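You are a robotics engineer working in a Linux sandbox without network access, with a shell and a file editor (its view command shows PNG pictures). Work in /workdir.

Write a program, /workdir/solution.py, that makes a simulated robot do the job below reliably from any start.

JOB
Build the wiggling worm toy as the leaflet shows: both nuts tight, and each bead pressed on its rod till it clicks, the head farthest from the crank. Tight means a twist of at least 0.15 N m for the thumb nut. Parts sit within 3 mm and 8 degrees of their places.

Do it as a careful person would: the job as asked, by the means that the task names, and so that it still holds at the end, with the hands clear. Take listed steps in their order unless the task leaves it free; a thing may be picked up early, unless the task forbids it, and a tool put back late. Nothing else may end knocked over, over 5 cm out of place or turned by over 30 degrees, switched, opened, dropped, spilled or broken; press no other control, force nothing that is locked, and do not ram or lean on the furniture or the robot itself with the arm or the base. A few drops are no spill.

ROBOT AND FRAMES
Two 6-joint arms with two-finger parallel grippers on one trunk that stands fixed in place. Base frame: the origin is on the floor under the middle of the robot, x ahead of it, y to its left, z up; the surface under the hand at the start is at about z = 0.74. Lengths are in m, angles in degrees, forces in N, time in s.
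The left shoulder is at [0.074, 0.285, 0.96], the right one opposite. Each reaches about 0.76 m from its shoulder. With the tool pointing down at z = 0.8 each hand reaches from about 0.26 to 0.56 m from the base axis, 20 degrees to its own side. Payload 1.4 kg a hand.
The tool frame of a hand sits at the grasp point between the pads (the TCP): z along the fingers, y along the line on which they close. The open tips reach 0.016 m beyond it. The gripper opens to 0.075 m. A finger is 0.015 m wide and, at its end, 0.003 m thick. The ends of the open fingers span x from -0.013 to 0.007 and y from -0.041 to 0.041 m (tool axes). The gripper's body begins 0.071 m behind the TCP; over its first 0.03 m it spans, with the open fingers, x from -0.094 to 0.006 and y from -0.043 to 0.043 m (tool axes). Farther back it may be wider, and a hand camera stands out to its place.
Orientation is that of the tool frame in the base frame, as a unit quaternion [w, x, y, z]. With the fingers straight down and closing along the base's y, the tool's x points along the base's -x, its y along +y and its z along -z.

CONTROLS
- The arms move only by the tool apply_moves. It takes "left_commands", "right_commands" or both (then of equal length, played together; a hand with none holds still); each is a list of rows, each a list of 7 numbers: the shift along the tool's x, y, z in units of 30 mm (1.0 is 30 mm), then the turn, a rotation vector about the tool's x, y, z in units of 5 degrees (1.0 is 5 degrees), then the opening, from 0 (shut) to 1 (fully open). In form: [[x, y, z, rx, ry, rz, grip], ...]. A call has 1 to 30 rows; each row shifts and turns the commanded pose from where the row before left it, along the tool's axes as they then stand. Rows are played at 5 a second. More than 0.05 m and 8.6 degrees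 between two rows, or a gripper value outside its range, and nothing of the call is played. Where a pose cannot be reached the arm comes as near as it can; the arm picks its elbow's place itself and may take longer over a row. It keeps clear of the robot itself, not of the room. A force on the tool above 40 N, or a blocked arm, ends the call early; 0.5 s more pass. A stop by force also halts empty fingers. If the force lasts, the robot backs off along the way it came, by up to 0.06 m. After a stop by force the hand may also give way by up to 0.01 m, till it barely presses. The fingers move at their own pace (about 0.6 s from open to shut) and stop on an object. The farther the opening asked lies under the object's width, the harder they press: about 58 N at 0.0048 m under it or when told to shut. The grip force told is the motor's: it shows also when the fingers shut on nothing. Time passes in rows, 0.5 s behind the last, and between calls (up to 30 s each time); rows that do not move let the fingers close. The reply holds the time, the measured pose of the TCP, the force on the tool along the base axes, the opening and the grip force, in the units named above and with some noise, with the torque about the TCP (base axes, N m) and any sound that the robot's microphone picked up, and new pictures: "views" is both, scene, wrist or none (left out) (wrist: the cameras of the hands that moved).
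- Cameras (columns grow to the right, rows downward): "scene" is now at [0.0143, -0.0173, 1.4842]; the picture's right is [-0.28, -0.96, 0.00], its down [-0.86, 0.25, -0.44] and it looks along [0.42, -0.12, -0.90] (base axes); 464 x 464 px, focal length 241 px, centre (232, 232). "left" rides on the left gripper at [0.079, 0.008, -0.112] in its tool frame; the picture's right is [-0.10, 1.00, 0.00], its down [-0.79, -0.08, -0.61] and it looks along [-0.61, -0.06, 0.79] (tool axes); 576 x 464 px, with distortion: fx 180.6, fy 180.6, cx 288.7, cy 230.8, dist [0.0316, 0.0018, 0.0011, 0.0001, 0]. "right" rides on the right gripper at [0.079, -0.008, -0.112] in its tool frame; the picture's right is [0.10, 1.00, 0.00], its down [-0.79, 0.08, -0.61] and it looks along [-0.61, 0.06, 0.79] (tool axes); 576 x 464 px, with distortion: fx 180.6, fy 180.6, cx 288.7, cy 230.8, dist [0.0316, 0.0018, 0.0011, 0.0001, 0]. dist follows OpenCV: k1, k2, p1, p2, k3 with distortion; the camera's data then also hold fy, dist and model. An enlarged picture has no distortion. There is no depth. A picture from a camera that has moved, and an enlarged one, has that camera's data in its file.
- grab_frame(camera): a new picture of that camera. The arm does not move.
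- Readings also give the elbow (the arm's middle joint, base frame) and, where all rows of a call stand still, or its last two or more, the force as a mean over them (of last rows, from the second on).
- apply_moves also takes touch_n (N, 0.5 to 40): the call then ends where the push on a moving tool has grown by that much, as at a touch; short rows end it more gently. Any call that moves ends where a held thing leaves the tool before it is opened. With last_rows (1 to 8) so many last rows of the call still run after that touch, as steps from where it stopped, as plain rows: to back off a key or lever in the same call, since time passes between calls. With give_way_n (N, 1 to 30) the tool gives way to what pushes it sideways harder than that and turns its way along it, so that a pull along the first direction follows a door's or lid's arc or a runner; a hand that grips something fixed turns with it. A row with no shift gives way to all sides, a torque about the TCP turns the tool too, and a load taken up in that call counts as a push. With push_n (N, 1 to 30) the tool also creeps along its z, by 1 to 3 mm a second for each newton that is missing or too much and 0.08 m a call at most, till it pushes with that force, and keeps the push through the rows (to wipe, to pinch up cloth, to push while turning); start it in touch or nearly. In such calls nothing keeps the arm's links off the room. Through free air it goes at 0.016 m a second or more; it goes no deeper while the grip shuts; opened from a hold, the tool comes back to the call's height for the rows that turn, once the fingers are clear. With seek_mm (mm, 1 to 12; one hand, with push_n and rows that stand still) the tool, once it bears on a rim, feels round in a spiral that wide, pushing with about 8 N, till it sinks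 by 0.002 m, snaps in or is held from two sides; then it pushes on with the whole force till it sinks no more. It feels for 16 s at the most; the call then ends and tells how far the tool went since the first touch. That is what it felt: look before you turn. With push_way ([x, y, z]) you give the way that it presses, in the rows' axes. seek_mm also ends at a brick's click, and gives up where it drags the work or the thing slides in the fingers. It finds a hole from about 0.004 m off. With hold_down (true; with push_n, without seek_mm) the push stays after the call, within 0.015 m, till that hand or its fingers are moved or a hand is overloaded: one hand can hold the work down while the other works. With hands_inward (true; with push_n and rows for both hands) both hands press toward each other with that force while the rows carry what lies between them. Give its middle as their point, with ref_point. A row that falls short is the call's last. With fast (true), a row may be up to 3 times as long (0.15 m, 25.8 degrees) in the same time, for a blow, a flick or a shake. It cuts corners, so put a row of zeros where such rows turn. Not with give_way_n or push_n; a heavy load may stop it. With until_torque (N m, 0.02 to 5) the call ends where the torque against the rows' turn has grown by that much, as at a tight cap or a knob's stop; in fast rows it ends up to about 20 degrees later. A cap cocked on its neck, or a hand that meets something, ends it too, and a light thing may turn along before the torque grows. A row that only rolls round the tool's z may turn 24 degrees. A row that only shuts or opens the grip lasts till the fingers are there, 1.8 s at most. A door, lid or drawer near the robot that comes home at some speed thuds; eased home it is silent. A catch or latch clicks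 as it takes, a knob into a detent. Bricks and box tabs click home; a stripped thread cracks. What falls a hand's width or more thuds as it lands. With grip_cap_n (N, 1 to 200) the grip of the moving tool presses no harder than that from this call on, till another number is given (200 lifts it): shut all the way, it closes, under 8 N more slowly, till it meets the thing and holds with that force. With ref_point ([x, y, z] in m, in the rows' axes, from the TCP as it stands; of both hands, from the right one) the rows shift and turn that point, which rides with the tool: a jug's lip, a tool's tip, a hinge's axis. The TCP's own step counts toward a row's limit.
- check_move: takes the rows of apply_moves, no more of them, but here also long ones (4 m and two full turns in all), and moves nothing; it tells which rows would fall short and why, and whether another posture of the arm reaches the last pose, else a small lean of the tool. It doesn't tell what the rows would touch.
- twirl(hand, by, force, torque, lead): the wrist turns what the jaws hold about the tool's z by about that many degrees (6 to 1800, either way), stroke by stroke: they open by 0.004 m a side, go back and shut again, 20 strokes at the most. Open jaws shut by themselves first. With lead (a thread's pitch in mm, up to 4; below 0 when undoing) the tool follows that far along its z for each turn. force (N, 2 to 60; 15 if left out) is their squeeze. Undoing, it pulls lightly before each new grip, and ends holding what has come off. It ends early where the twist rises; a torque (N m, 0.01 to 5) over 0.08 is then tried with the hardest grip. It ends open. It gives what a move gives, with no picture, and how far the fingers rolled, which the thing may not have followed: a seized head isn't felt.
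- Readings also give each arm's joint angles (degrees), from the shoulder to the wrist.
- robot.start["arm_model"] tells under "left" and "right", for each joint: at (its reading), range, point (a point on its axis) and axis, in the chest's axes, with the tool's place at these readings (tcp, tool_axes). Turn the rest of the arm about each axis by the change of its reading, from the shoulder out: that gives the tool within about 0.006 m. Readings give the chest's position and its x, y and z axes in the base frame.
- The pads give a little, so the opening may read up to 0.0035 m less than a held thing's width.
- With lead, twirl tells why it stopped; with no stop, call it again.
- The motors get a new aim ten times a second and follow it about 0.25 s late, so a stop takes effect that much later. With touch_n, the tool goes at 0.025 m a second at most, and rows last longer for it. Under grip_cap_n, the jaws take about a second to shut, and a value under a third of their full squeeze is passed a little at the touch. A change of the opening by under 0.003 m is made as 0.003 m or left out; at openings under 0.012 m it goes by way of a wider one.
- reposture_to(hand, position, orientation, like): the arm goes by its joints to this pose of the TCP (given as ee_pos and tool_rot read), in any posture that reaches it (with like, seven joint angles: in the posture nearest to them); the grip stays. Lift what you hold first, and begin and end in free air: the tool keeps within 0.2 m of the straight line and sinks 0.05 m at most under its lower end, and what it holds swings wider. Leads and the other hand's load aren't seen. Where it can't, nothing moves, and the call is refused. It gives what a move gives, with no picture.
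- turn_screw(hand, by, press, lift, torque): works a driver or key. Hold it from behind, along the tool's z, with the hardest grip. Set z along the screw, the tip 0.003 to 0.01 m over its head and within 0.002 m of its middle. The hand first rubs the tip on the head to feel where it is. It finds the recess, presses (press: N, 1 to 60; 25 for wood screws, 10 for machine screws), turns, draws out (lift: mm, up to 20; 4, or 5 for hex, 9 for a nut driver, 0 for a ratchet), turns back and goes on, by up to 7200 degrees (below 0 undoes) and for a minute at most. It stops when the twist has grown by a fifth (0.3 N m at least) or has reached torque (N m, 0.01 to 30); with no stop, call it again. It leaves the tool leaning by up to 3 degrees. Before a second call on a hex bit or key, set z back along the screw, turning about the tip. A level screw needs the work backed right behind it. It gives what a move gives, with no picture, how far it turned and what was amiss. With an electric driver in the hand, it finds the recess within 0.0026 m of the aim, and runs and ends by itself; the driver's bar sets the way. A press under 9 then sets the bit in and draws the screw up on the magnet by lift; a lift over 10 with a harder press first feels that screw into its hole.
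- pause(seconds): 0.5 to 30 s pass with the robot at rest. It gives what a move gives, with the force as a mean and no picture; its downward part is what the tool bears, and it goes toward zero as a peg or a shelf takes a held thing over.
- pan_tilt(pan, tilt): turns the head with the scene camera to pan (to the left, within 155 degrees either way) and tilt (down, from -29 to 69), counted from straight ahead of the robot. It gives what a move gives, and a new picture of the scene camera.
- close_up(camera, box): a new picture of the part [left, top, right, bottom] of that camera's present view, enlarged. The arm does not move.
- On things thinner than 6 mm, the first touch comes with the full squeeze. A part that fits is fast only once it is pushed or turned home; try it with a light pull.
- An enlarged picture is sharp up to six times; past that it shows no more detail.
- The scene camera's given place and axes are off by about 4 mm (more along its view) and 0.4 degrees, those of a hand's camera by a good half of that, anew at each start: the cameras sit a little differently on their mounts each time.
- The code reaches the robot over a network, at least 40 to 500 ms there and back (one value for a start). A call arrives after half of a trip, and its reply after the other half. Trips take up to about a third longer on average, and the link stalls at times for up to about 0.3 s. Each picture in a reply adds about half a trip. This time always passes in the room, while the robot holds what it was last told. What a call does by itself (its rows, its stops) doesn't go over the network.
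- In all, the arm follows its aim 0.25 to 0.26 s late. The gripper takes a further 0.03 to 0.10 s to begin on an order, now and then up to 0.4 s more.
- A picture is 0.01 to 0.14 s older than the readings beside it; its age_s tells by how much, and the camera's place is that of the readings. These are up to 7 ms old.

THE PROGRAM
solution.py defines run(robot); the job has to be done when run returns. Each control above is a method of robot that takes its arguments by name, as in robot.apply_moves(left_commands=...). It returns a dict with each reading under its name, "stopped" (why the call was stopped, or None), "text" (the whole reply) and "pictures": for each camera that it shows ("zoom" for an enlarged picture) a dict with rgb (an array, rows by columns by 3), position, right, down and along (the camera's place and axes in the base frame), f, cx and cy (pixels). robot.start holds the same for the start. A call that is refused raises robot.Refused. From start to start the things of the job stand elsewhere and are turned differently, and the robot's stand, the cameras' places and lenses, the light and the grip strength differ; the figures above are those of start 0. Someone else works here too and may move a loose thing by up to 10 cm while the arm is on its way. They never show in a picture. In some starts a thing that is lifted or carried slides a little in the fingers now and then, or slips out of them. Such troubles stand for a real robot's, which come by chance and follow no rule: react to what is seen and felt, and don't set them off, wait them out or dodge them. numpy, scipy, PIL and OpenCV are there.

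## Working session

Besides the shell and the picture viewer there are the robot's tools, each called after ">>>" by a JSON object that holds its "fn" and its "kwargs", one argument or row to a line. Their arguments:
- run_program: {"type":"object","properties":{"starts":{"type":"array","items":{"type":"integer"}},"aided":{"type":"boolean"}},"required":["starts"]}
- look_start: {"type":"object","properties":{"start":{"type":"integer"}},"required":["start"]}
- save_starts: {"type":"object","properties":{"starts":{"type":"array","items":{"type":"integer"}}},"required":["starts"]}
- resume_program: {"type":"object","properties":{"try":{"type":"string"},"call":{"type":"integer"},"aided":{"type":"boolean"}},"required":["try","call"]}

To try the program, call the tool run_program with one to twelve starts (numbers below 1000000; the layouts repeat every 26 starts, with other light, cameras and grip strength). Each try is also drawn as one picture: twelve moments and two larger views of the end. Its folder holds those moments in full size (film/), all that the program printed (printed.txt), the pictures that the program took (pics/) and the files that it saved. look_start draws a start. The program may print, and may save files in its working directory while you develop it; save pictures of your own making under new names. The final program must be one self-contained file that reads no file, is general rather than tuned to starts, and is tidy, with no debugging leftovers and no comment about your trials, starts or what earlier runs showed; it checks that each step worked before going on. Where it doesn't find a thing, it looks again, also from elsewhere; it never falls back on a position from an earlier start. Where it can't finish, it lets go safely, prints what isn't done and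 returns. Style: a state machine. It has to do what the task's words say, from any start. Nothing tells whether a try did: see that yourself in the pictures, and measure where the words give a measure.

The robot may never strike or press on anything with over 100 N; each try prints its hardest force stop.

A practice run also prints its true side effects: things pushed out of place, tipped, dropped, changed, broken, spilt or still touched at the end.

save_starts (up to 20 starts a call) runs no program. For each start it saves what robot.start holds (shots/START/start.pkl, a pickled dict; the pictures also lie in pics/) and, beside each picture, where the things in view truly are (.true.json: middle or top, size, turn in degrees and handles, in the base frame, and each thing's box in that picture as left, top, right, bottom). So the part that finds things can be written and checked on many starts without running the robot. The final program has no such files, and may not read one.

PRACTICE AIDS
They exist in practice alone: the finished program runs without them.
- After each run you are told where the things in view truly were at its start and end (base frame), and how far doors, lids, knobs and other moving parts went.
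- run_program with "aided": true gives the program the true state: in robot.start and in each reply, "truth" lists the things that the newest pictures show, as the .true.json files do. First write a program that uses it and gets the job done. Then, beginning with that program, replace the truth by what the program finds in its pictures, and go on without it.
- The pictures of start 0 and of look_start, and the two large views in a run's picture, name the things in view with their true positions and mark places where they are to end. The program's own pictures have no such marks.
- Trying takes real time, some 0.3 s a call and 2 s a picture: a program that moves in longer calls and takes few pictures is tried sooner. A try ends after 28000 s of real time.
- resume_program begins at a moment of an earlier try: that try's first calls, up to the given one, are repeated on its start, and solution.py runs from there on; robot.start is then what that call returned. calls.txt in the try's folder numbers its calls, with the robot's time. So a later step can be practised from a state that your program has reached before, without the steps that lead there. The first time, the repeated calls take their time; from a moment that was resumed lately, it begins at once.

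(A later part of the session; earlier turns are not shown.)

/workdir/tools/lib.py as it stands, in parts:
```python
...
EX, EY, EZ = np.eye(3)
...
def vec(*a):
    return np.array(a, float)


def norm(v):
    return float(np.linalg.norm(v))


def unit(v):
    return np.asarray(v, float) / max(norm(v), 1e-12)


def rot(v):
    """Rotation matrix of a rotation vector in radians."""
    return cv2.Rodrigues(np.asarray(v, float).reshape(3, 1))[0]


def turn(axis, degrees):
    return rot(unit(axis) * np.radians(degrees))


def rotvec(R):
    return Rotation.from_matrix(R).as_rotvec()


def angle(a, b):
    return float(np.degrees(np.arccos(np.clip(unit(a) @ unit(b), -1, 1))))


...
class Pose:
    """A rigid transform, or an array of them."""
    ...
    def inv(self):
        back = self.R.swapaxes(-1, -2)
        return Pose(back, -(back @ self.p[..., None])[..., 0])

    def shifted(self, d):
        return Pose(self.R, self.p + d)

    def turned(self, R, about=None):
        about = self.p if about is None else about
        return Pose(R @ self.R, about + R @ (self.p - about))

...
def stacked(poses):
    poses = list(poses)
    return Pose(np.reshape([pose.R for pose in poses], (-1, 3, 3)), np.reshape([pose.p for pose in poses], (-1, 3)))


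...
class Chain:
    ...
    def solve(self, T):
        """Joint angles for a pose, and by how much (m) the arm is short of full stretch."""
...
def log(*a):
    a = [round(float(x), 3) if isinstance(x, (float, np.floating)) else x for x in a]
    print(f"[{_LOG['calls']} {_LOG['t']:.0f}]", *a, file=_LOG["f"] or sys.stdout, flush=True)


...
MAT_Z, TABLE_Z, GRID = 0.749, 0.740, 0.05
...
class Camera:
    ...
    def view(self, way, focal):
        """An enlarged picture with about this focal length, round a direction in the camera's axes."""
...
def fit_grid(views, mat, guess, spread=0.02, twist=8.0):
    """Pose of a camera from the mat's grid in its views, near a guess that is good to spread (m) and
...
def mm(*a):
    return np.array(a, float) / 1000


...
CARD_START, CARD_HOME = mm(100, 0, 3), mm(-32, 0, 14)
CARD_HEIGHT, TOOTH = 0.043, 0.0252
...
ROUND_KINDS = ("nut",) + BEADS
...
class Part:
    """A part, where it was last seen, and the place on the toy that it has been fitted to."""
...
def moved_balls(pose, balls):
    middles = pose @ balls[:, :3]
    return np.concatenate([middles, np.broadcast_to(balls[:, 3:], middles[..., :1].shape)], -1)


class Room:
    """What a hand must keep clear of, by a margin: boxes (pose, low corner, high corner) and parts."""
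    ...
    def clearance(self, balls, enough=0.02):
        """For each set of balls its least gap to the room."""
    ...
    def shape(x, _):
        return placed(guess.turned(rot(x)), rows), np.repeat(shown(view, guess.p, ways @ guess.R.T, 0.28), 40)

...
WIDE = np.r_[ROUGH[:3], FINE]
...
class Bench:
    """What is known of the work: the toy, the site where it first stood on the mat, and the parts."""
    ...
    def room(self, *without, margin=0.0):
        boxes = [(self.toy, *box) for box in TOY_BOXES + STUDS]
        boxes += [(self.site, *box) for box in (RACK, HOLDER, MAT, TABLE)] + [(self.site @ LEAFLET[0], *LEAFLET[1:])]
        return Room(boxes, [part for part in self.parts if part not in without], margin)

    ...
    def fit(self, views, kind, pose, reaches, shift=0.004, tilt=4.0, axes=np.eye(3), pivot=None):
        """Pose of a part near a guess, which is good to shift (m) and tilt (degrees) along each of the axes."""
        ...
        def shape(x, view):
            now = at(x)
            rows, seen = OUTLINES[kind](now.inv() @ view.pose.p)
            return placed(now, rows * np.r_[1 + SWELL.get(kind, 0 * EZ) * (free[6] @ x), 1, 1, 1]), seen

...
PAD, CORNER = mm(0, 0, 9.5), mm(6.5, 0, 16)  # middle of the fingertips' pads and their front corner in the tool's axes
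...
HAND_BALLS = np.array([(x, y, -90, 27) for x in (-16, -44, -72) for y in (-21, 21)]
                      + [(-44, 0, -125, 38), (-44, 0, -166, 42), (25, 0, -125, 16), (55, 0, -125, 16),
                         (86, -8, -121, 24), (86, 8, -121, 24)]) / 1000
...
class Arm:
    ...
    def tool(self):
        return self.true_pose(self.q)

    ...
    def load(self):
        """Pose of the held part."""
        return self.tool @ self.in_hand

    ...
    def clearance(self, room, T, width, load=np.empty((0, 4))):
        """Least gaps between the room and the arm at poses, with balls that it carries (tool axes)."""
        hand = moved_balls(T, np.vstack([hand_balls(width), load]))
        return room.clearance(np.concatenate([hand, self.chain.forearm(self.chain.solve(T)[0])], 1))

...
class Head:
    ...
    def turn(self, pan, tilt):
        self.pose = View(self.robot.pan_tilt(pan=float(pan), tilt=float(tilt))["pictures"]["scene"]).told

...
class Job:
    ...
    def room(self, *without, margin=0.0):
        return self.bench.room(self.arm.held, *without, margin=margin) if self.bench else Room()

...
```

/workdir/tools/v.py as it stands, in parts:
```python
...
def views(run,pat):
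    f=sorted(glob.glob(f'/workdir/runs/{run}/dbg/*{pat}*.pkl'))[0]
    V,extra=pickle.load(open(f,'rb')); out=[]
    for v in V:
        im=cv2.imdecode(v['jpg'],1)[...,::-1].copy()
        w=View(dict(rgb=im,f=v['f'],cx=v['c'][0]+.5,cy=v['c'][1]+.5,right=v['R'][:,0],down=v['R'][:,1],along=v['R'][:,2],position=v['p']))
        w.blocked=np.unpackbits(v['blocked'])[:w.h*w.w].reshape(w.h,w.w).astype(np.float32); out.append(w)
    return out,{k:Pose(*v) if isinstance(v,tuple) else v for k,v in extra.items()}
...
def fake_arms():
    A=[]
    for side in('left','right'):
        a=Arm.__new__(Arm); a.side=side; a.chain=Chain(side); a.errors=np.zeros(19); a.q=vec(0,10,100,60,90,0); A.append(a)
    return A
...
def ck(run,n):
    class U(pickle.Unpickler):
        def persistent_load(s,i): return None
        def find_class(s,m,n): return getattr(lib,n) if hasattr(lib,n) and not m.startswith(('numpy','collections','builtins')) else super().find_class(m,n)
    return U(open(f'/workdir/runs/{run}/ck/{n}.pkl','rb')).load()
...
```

```bash
cd /workdir && python3 tools/show.py 027_start69 0038_loose 0044_hand 0049_hand c=3 s=0.85 n=9; grep -A8 "^\[52 " runs/027_start69/log.txt | head -12 | cut -c1-100; cat runs/027_start65/film/998_zoom.json | head -c 600
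```

```text
6
[52 74]    hover [-0.01 -0.55 24.62] [-0.9  -0.54 25.07]
[53 76]    miss [-0.15  0.3  19.62] [ 0.22  0.3  18.98] entry 21.7
[54 77]    miss [ 0.75  0.06 18.82] [ 1.13  0.06 17.55] entry 21.7
[55 78]    miss [ 0.54  0.99 18.38] [ 1.21  1.   16.08] entry 21.7
[56 80]    miss [ 0.79  1.12 18.56] [ 1.11  1.14 15.2 ] entry 21.7
[57 81]    miss [ 0.9   1.11 18.16] [ 1.21  1.13 14.8 ] entry 21.7
[58 82]    miss [ 0.69  1.23 18.27] [ 1.13  1.26 13.96] entry 21.7
[59 84]    miss [ 0.69  1.23 18.37] [ 1.12  1.26 14.06] entry 21.7
[60 85]    miss [ 0.99  1.29 18.27] [ 1.33  1.32 14.27] entry 21.7cat: runs/027_start65/film/998_zoom.json: No such file or directory
```

View /workdir/v/a.png

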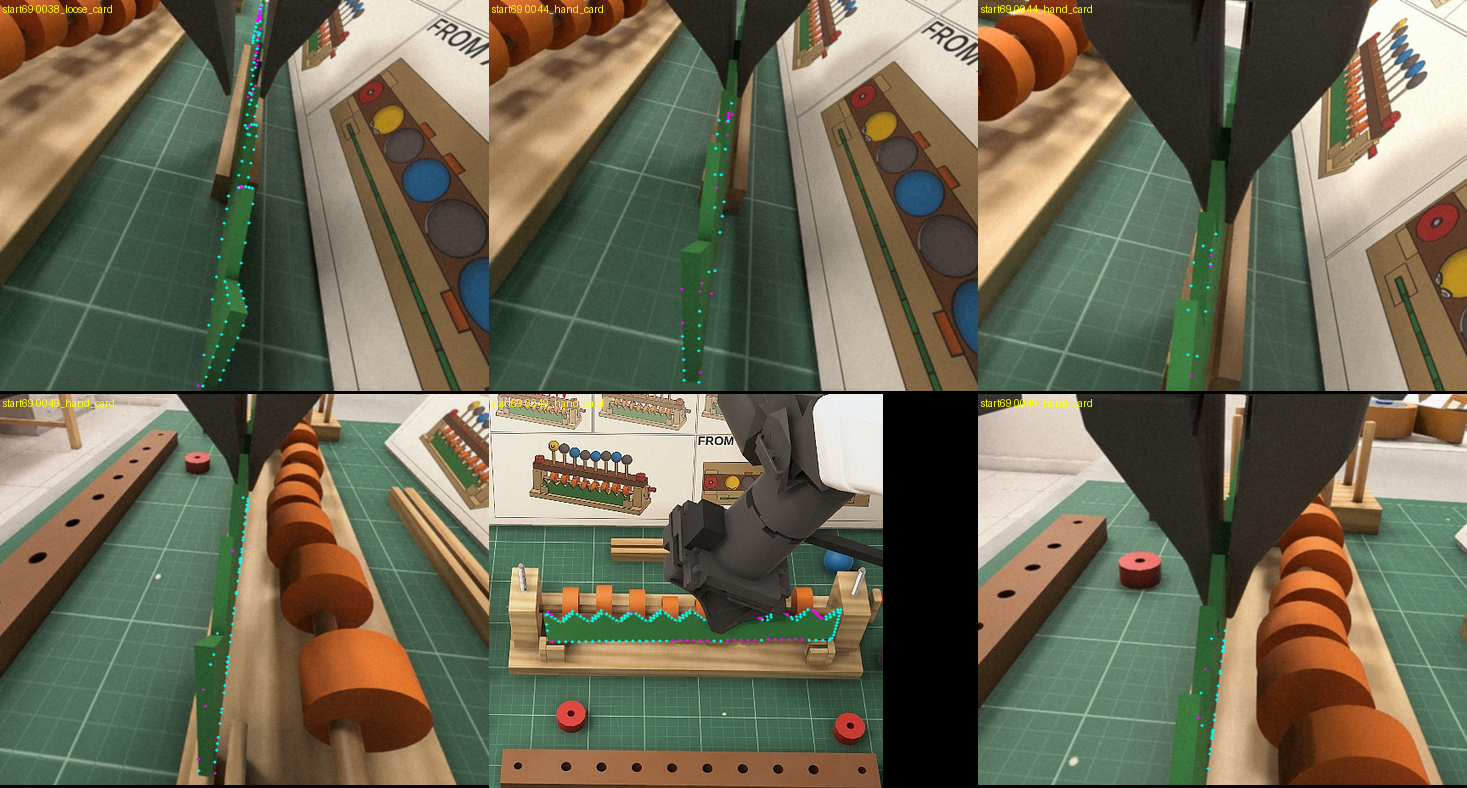

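View /workdir/runs/027_start65/film/998_zoom.png

```text
The path /workdir/runs/027_start65/film/998_zoom.png does not exist. Please provide a valid path.
```

```bash
cd /workdir && cat > tools/t.py <<'E'
from v import *
import time
rng=np.random.default_rng(0)
for run,pats in (('027_start69',('0044','0049','0216','0291')),('027_start58',('0044','0049','0069','0242','0246')),('027_start73',('0095',)),('027_start65',('0054',)),('027_start52',('0064',))):
    b=ck(run,31 if run[-2:] in('69','58','73') else 39 if run[-2:]=='65' else 50).bench
    for pat in pats:
        V,e=views(run,pat+'_hand'); tool=e['tool']; 
        for p in b.parts:
            if p.kind=='card': p.pose=e['pose']
        res=[]
        for k in range(40):
            g=e['pose'].turned(rot(tool.R@(rng.normal(size=3)*np.radians((3,4,2)))),tool@PAD).shifted(tool.R@(rng.normal(size=3)*mm(4,0,3)))
            f=b.fit(V,'card',g,WIDE,mm(5,.7,5),(4,6,3),tool.R,tool@PAD); res.append(f)
        res.sort(key=lambda f:-f.share)
        for f in res[:1]:
            h=tool.inv()@f.pose; n=h.R[:,0]*np.sign(h.R[1,0])
            print(run[-2:],pat,[round(f.share,2) for f in res[:6]],'normal in tool',np.degrees(n[[0,2]]),'pad in card',h.inv()@PAD*1e3,'pitch',np.degrees(np.arcsin(h.R[0,2])).round(1),'| old',(tool.inv()@e['pose']).inv()@PAD*1e3,np.degrees(np.arcsin((tool.inv()@e['pose']).R[0,2])).round(1))
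E
cd tools; python3 t.py
```

```text
69 0044 [0.82, 0.81, 0.81, 0.81, 0.81, 0.78] normal in tool [-0.18 -0.11] pad in card [ -0.07 -24.76  22.09] pitch -30.7 | old [  0.55 -24.51  25.76] -27.7
69 0049 [0.64, 0.64, 0.64, 0.64, 0.64, 0.63] normal in tool [-1.36 -2.65] pad in card [ -1.19 -23.65  24.02] pitch -29.7 | old [ -1.18 -23.83  24.38] -29.5
69 0216 [0.83, 0.82, 0.82, 0.82, 0.75, 0.74] normal in tool [ 0.2  -0.08] pad in card [ -0.06 -25.3   21.54] pitch -25.6 | old [ -0.05 -25.29  21.53] -25.6
69 0291 [0.8, 0.78, 0.78, 0.76, 0.74, 0.73] normal in tool [ 0.1  -0.09] pad in card [ -0.07 -24.39  25.76] pitch -34.5 | old [ -0.08 -24.4   25.77] -34.5
58 0044 [0.83, 0.82, 0.78, 0.78, 0.78, 0.77] normal in tool [-0.47 -0.81] pad in card [-0.15  1.31 30.53] pitch -26.7 | old [-0.14  0.71 30.86] -26.3
58 0049 [0.66, 0.66, 0.65, 0.65, 0.65, 0.65] normal in tool [-0.2  -0.58] pad in card [-0.16  3.54 32.54] pitch -26.7 | old [-0.2   3.81 32.25] -26.8
58 0069 [0.6, 0.58, 0.57, 0.56, 0.56, 0.56] normal in tool [0.3  0.26] pad in card [ 2.55  1.85 29.39] pitch -23.2 | old [ 0.25  2.68 32.86] -23.6
58 0242 [0.81, 0.8, 0.79, 0.79, 0.79, 0.79] normal in tool [0.07 0.8 ] pad in card [  0.28 -25.13  28.38] pitch 6.8 | old [  0.45 -25.38  26.69] 7.4
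58 0246 [0.76, 0.76, 0.76, 0.76, 0.76, 0.75] normal in tool [0.22 0.05] pad in card [ -0.15 -23.32  32.27] pitch 7.4 | old [ -0.14 -23.3   32.28] 7.4
73 0095 [0.78, 0.78, 0.78, 0.78, 0.78, 0.78] normal in tool [ 0.   -0.33] pad in card [  0.15 -25.55  26.43] pitch -35.0 | old [  0.16 -25.6   26.7 ] -35.1
65 0054 [0.78, 0.78, 0.78, 0.78, 0.78, 0.78] normal in tool [ 0.18 -0.02] pad in card [ 0.02 31.74 25.63] pitch -28.3 | old [ 0.04 31.77 25.73] -28.3
52 0064 [0.84, 0.84, 0.84, 0.84, 0.84, 0.83] normal in tool [-0.03 -0.23] pad in card [-0.3   1.8  24.93] pitch -20.6 | old [-0.21  0.73 26.24] -22.6
```

```bash
cd /workdir && python3 -c "
import cv2
im=cv2.imread('runs/027_start65/film.png'); print(im.shape); h=im.shape[0]
cv2.imwrite('v/b.png',im[int(h*.55):])"
```

```text
(1000, 1280, 3)
```

View /workdir/v/b.png

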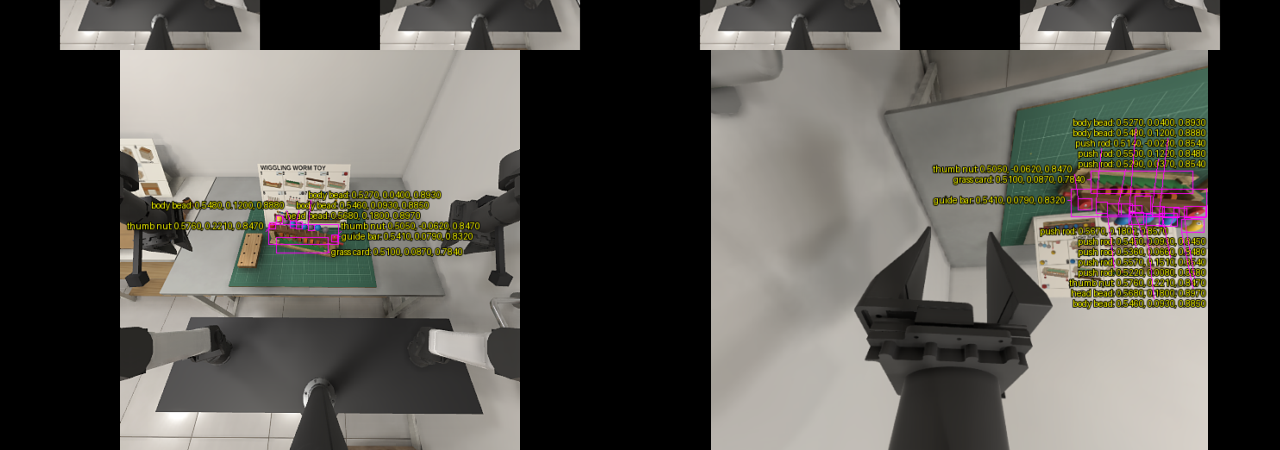

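```bash
cd /workdir && cat > tools/t.py <<'E'
from v import *
import time
def slide(view,mat):
    found=fit_grid([view],mat,view.pose,0.012,0.5)
    if not found: return None
    pose,info=found
    d=np.r_[pose.p-view.pose.p,rotvec(pose.R@view.pose.R.T)]
    B=np.c_[np.eye(6,2),np.r_[np.cross(EZ,view.pose.p-mat.p),EZ]]
    return -np.linalg.solve(B.T@info@B,B.T@info@d)
for d in sorted(glob.glob('/workdir/runs/027_*')):
    run=os.path.basename(d)
    ns=sorted(int(os.path.basename(f)[:-4]) for f in glob.glob(f'{d}/ck/*.pkl'))
    j=ck(run,ns[0]); mat=j.arms[0].mat
    fs=sorted(glob.glob(d+'/dbg/*_toy.pkl'))
    out=[]
    for f in fs[:3]+fs[3::max(len(fs)//4,1)]+fs[-1:]:
        V,e=views(run,os.path.basename(f)[:-4]); t=time.time(); x=slide(V[-1],mat); t=time.time()-t
        out.append(f"{int(os.path.basename(f)[:4])}:"+('-' if x is None else f"{x[0]*1e3:.1f},{x[1]*1e3:.1f},{np.degrees(x[2]):.2f}"))
    print(run[-2:],*out)
print(t)
E
cd tools; python3 t.py
```

```text
52 67:0.0,0.1,-0.01 80:-0.0,0.1,-0.01 85:-0.0,0.0,-0.01 105:-0.0,0.0,-0.00 277:-0.1,0.1,-0.01 441:-0.0,0.0,-0.00 681:-0.0,0.0,0.00 883:-0.0,0.0,-0.00
54 53:0.0,0.1,0.01 63:0.0,0.1,0.00 68:0.0,0.1,0.01 84:0.0,0.0,-0.00 328:-0.0,0.0,-0.00 575:-0.0,0.0,0.00 934:-0.1,0.0,0.01 1395:-0.1,0.0,0.01
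56
58 48:-2.8,-2.1,-0.06 68:-2.8,-2.0,-0.04 89:-2.7,-1.9,-0.06 109:-2.8,-1.9,-0.06 347:-2.5,-1.5,-0.06 531:-7.8,-2.5,0.03 719:-12.6,-5.2,-0.52 787:-12.5,-5.3,-0.54
60 79:0.0,0.0,-0.01 92:0.1,-0.0,-0.02 97:0.0,-0.0,-0.01 114:0.0,0.0,-0.00 273:-0.0,0.0,-0.01 307:-0.0,0.0,-0.01 342:-0.1,0.0,-0.02 398:-0.1,0.0,-0.02
61
65 57:0.0,0.0,-0.00 76:0.0,-0.0,-0.01 81:0.1,0.1,0.02 95:-0.0,0.0,-0.00 431:-0.0,-0.0,0.00 576:0.0,-0.1,-0.01 967:0.1,-0.1,0.00 1375:0.1,-0.1,-0.01
66 58:0.0,0.1,0.01 67:0.1,0.1,0.01 72:0.0,0.1,0.01 88:0.0,0.1,0.01 258:0.0,0.0,-0.00 425:0.0,-0.0,0.01 671:0.1,0.0,0.01 1089:0.1,0.0,0.01
69 48:-1.4,-0.2,-0.03 68:-1.4,-0.2,-0.04 88:-1.4,-0.2,-0.04 109:-1.3,-0.2,-0.04 497:-1.3,-0.1,-0.05 805:-1.4,-0.1,-0.05 1188:-1.3,-0.1,-0.05 1690:-1.3,-0.1,-0.05
70
73 98:0.2,0.1,0.02 116:0.2,0.1,0.02 121:0.2,0.1,0.02 135:0.2,0.1,0.01 382:0.2,0.0,-0.00 698:0.2,0.0,0.01 1085:0.2,-0.0,0.01 1335:0.1,-0.0,-0.00
77 56:0.0,0.0,-0.01 64:-0.0,0.0,-0.01 69:0.1,0.0,-0.02 83:0.0,0.0,-0.00 137:0.0,0.0,-0.00 226:0.0,0.0,-0.00 250:-0.1,0.1,-0.02 260:-0.1,0.0,-0.02
0.013220787048339844
```

```bash
cd /workdir
cp -r src src_027; cat > tools/t.py <<'E'
from v import *
A=fake_arms()
for cx,cy in ((.66,-.063),(.66,-.013),(.61,.037),(.61,-.113)):
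    b=Bench(Pose(None,(cx-.1,cy,MAT_Z))); card=Part('card',b.site@Pose(None,CARD_START)); room=b.room()
    print(cx,cy)
    for lean in (0,5,8,10,12,14,16,18):
        out=[]
        for arm in A:
          for s in (1,-1):
            best=None
            for k in range(-4,5):
                pose=card.pose@Pose().turned(turn(EY,-lean),mm(0,0,5)); y=pose.R@(s*EX); z=unit(y[2]*y-EZ)
                P=np.arange(-60,80,3)
                T=Pose(np.c_[np.cross(y,z),y,z],pose@vec(0,k*TOOTH,.028))@stacked(Pose(turn(EY,-p))@Pose(None,-PAD) for p in P)
                q,spare=arm.chain.solve(T)
                gap=np.minimum(arm.clearance(room,T,.015),Room([],[Part('card',pose)]).clearance(moved_balls(T,HAND_BALLS)))
                ok=(gap>.002)&(np.abs(q[:,5])<116)&(np.abs(q[:,3])<86)&(spare>0)
                if ok.any():
                    i=np.argmax(np.where(ok,spare,-1))
                    if best is None or spare[i]>best[0]: best=(spare[i],k,P[i],q[i,5])
            if best: out.append(f"{arm.side[0]} spare {best[0]*1e3:.0f} k{best[1]} p{best[2]} j6 {best[3]:.0f}")
        if out and (cx>.65 or lean<9): print('  ',lean,' | '.join(out))
E
cd tools; python3 t.py
```

```text
0.66 -0.063
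   16 r spare 4 k-4 p-15 j6 95 | r spare 9 k-4 p39 j6 -83
   18 l spare 6 k4 p48 j6 -69 | r spare 13 k-4 p-12 j6 96 | r spare 17 k-4 p39 j6 -83
0.66 -0.013
   16 l spare 6 k4 p48 j6 -75 | r spare 0 k-4 p-24 j6 98 | r spare 8 k-4 p51 j6 -78
   18 l spare 14 k4 p48 j6 -75 | l spare 6 k4 p-27 j6 100 | r spare 9 k-4 p-21 j6 99 | r spare 16 k-4 p48 j6 -78
0.61 0.037
   5 l spare 15 k1 p57 j6 -69 | l spare 7 k2 p-42 j6 99 | r spare 7 k-4 p-42 j6 102 | r spare 15 k-4 p57 j6 -70
   8 l spare 25 k1 p54 j6 -70 | l spare 19 k4 p-27 j6 95 | r spare 17 k-4 p-42 j6 102 | r spare 27 k-4 p57 j6 -70
0.61 -0.113
   5 r spare 7 k0 p-36 j6 96 | r spare 15 k0 p57 j6 -78
   8 l spare 4 k4 p48 j6 -61 | l spare 1 k3 p-42 j6 114 | r spare 20 k-4 p-9 j6 92 | r spare 27 k0 p57 j6 -78
```

```bash
cd /workdir && cat > tools/slides.py <<'E'
"""slides.py runglob : change of the in-hand pose between measurements"""
from v import *
for d in sorted(glob.glob('/workdir/runs/'+sys.argv[1])):
    last=None; out=[]
    grips=[int(l[1:].split()[0]) for l in open(d+'/log.txt') if ' gripped ' in l]
    for f in sorted(glob.glob(d+'/dbg/*_hand_*.pkl')):
        n=int(os.path.basename(f)[:4]); kind=f[:-4].split('_')[-1]; e=pickle.load(open(f,'rb'))[1]
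        h=Pose(*e['tool']).inv()@Pose(*e['pose']); g=max(x for x in grips if x<=n)
        if last and last[0]==g:
            if last[2]==0:
                dp=norm(h.inv()@PAD-last[1].inv()@PAD) if kind not in ROUND_KINDS else norm(h.p-last[1].p); da=angle(h.R[:,2],last[1].R[:,2])
                if dp>.0015 or da>2.5: out.append(f"{kind}@{n}:{dp*1e3:.1f}/{da:.1f}")
            last=(g,h,last[2]+1)
        else:
            last=(g,h,0); tilt=angle(e['pose'][0][:,2],EZ); off=norm(h.p-PAD) if kind in ROUND_KINDS else abs((h.inv()@PAD)[2]-.025) if kind=='rod' else 0
            if off>.0045 or (tilt>3.5 and kind=='rod'): out.append(f"[{kind}@{n}:{off*1e3:.1f}/{tilt:.1f}]")
    print(d[-7:],len(grips),*out)
E
cd tools; python3 slides.py '02[47]_*'; cd ..; python3 tools/show.py "027_start6[69]" 0875_loose 1035_loose 0959_loose c=3 s=0.7 n=6
```

```text
start12 17 rod@515:2.6/0.5 rod@577:3.4/1.3 rod@641:1.7/0.9 rod@725:2.5/0.2 rod@752:2.0/0.0 [blue@1077:20.9/0.1]
start15 13 rod@499:2.5/1.2 rod@529:1.7/0.4 rod@562:3.2/1.9 rod@600:2.6/0.3 rod@627:3.7/0.5 rod@654:2.3/0.4 [rod@679:3.8/4.0] rod@683:10.0/2.2 rod@721:7.8/0.7 [grey@755:6.2/0.3]
start52 15 bar@106:1.7/1.3 rod@469:1.6/1.1 rod@634:1.8/1.0
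start54 19
start56 0
start58 4 card@49:3.4/0.5 card@246:6.0/0.6 card@417:7.8/2.8
start60 3 [nut@144:4.9/0.4]
start61 2
start65 21 [head@1199:5.9/0.6]
start66 19 rod@656:2.5/1.4
start69 21 card@49:2.3/3.2 rod@678:1.6/1.3
start70 1
start73 21 [nut@168:5.1/0.5] [nut@362:6.0/36.0] [grey@962:5.7/0.2]
start77 3
6
```

View /workdir/v/a.png

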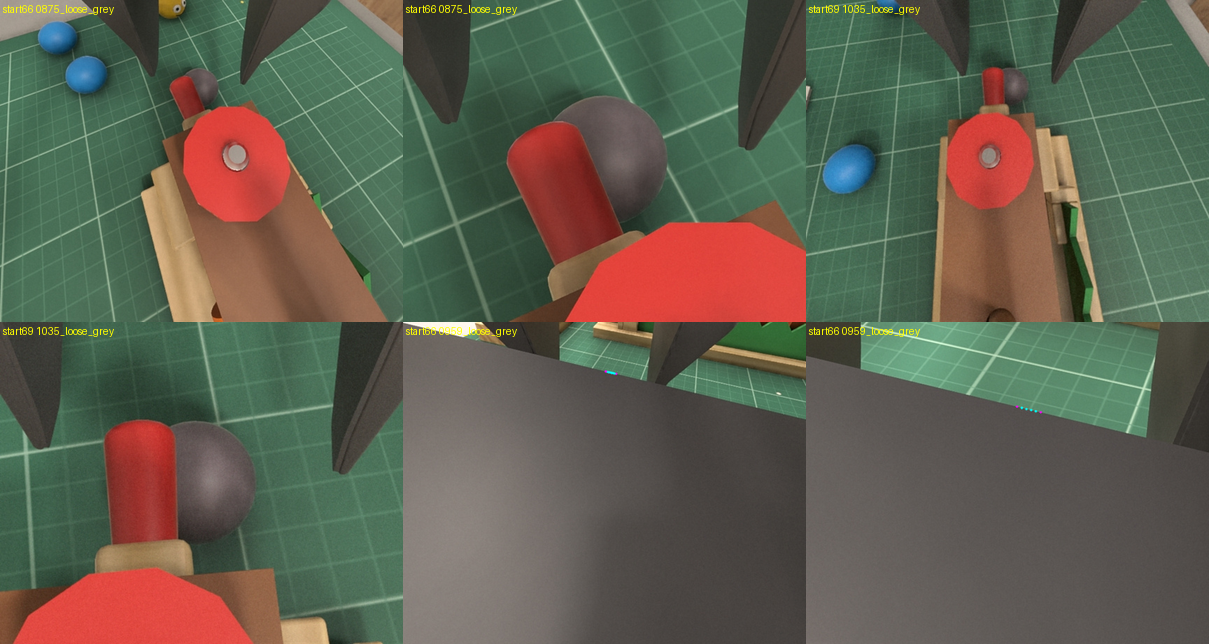

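```bash
cd /workdir; wc -l src/*.py
```

```text
   347 src/arm.py
    66 src/bead.py
   110 src/dev.py
   332 src/find.py
   126 src/fit.py
     7 src/head.py
   608 src/job.py
   160 src/kin.py
   178 src/kit.py
   187 src/plan.py
   190 src/view.py
  2311 total
```

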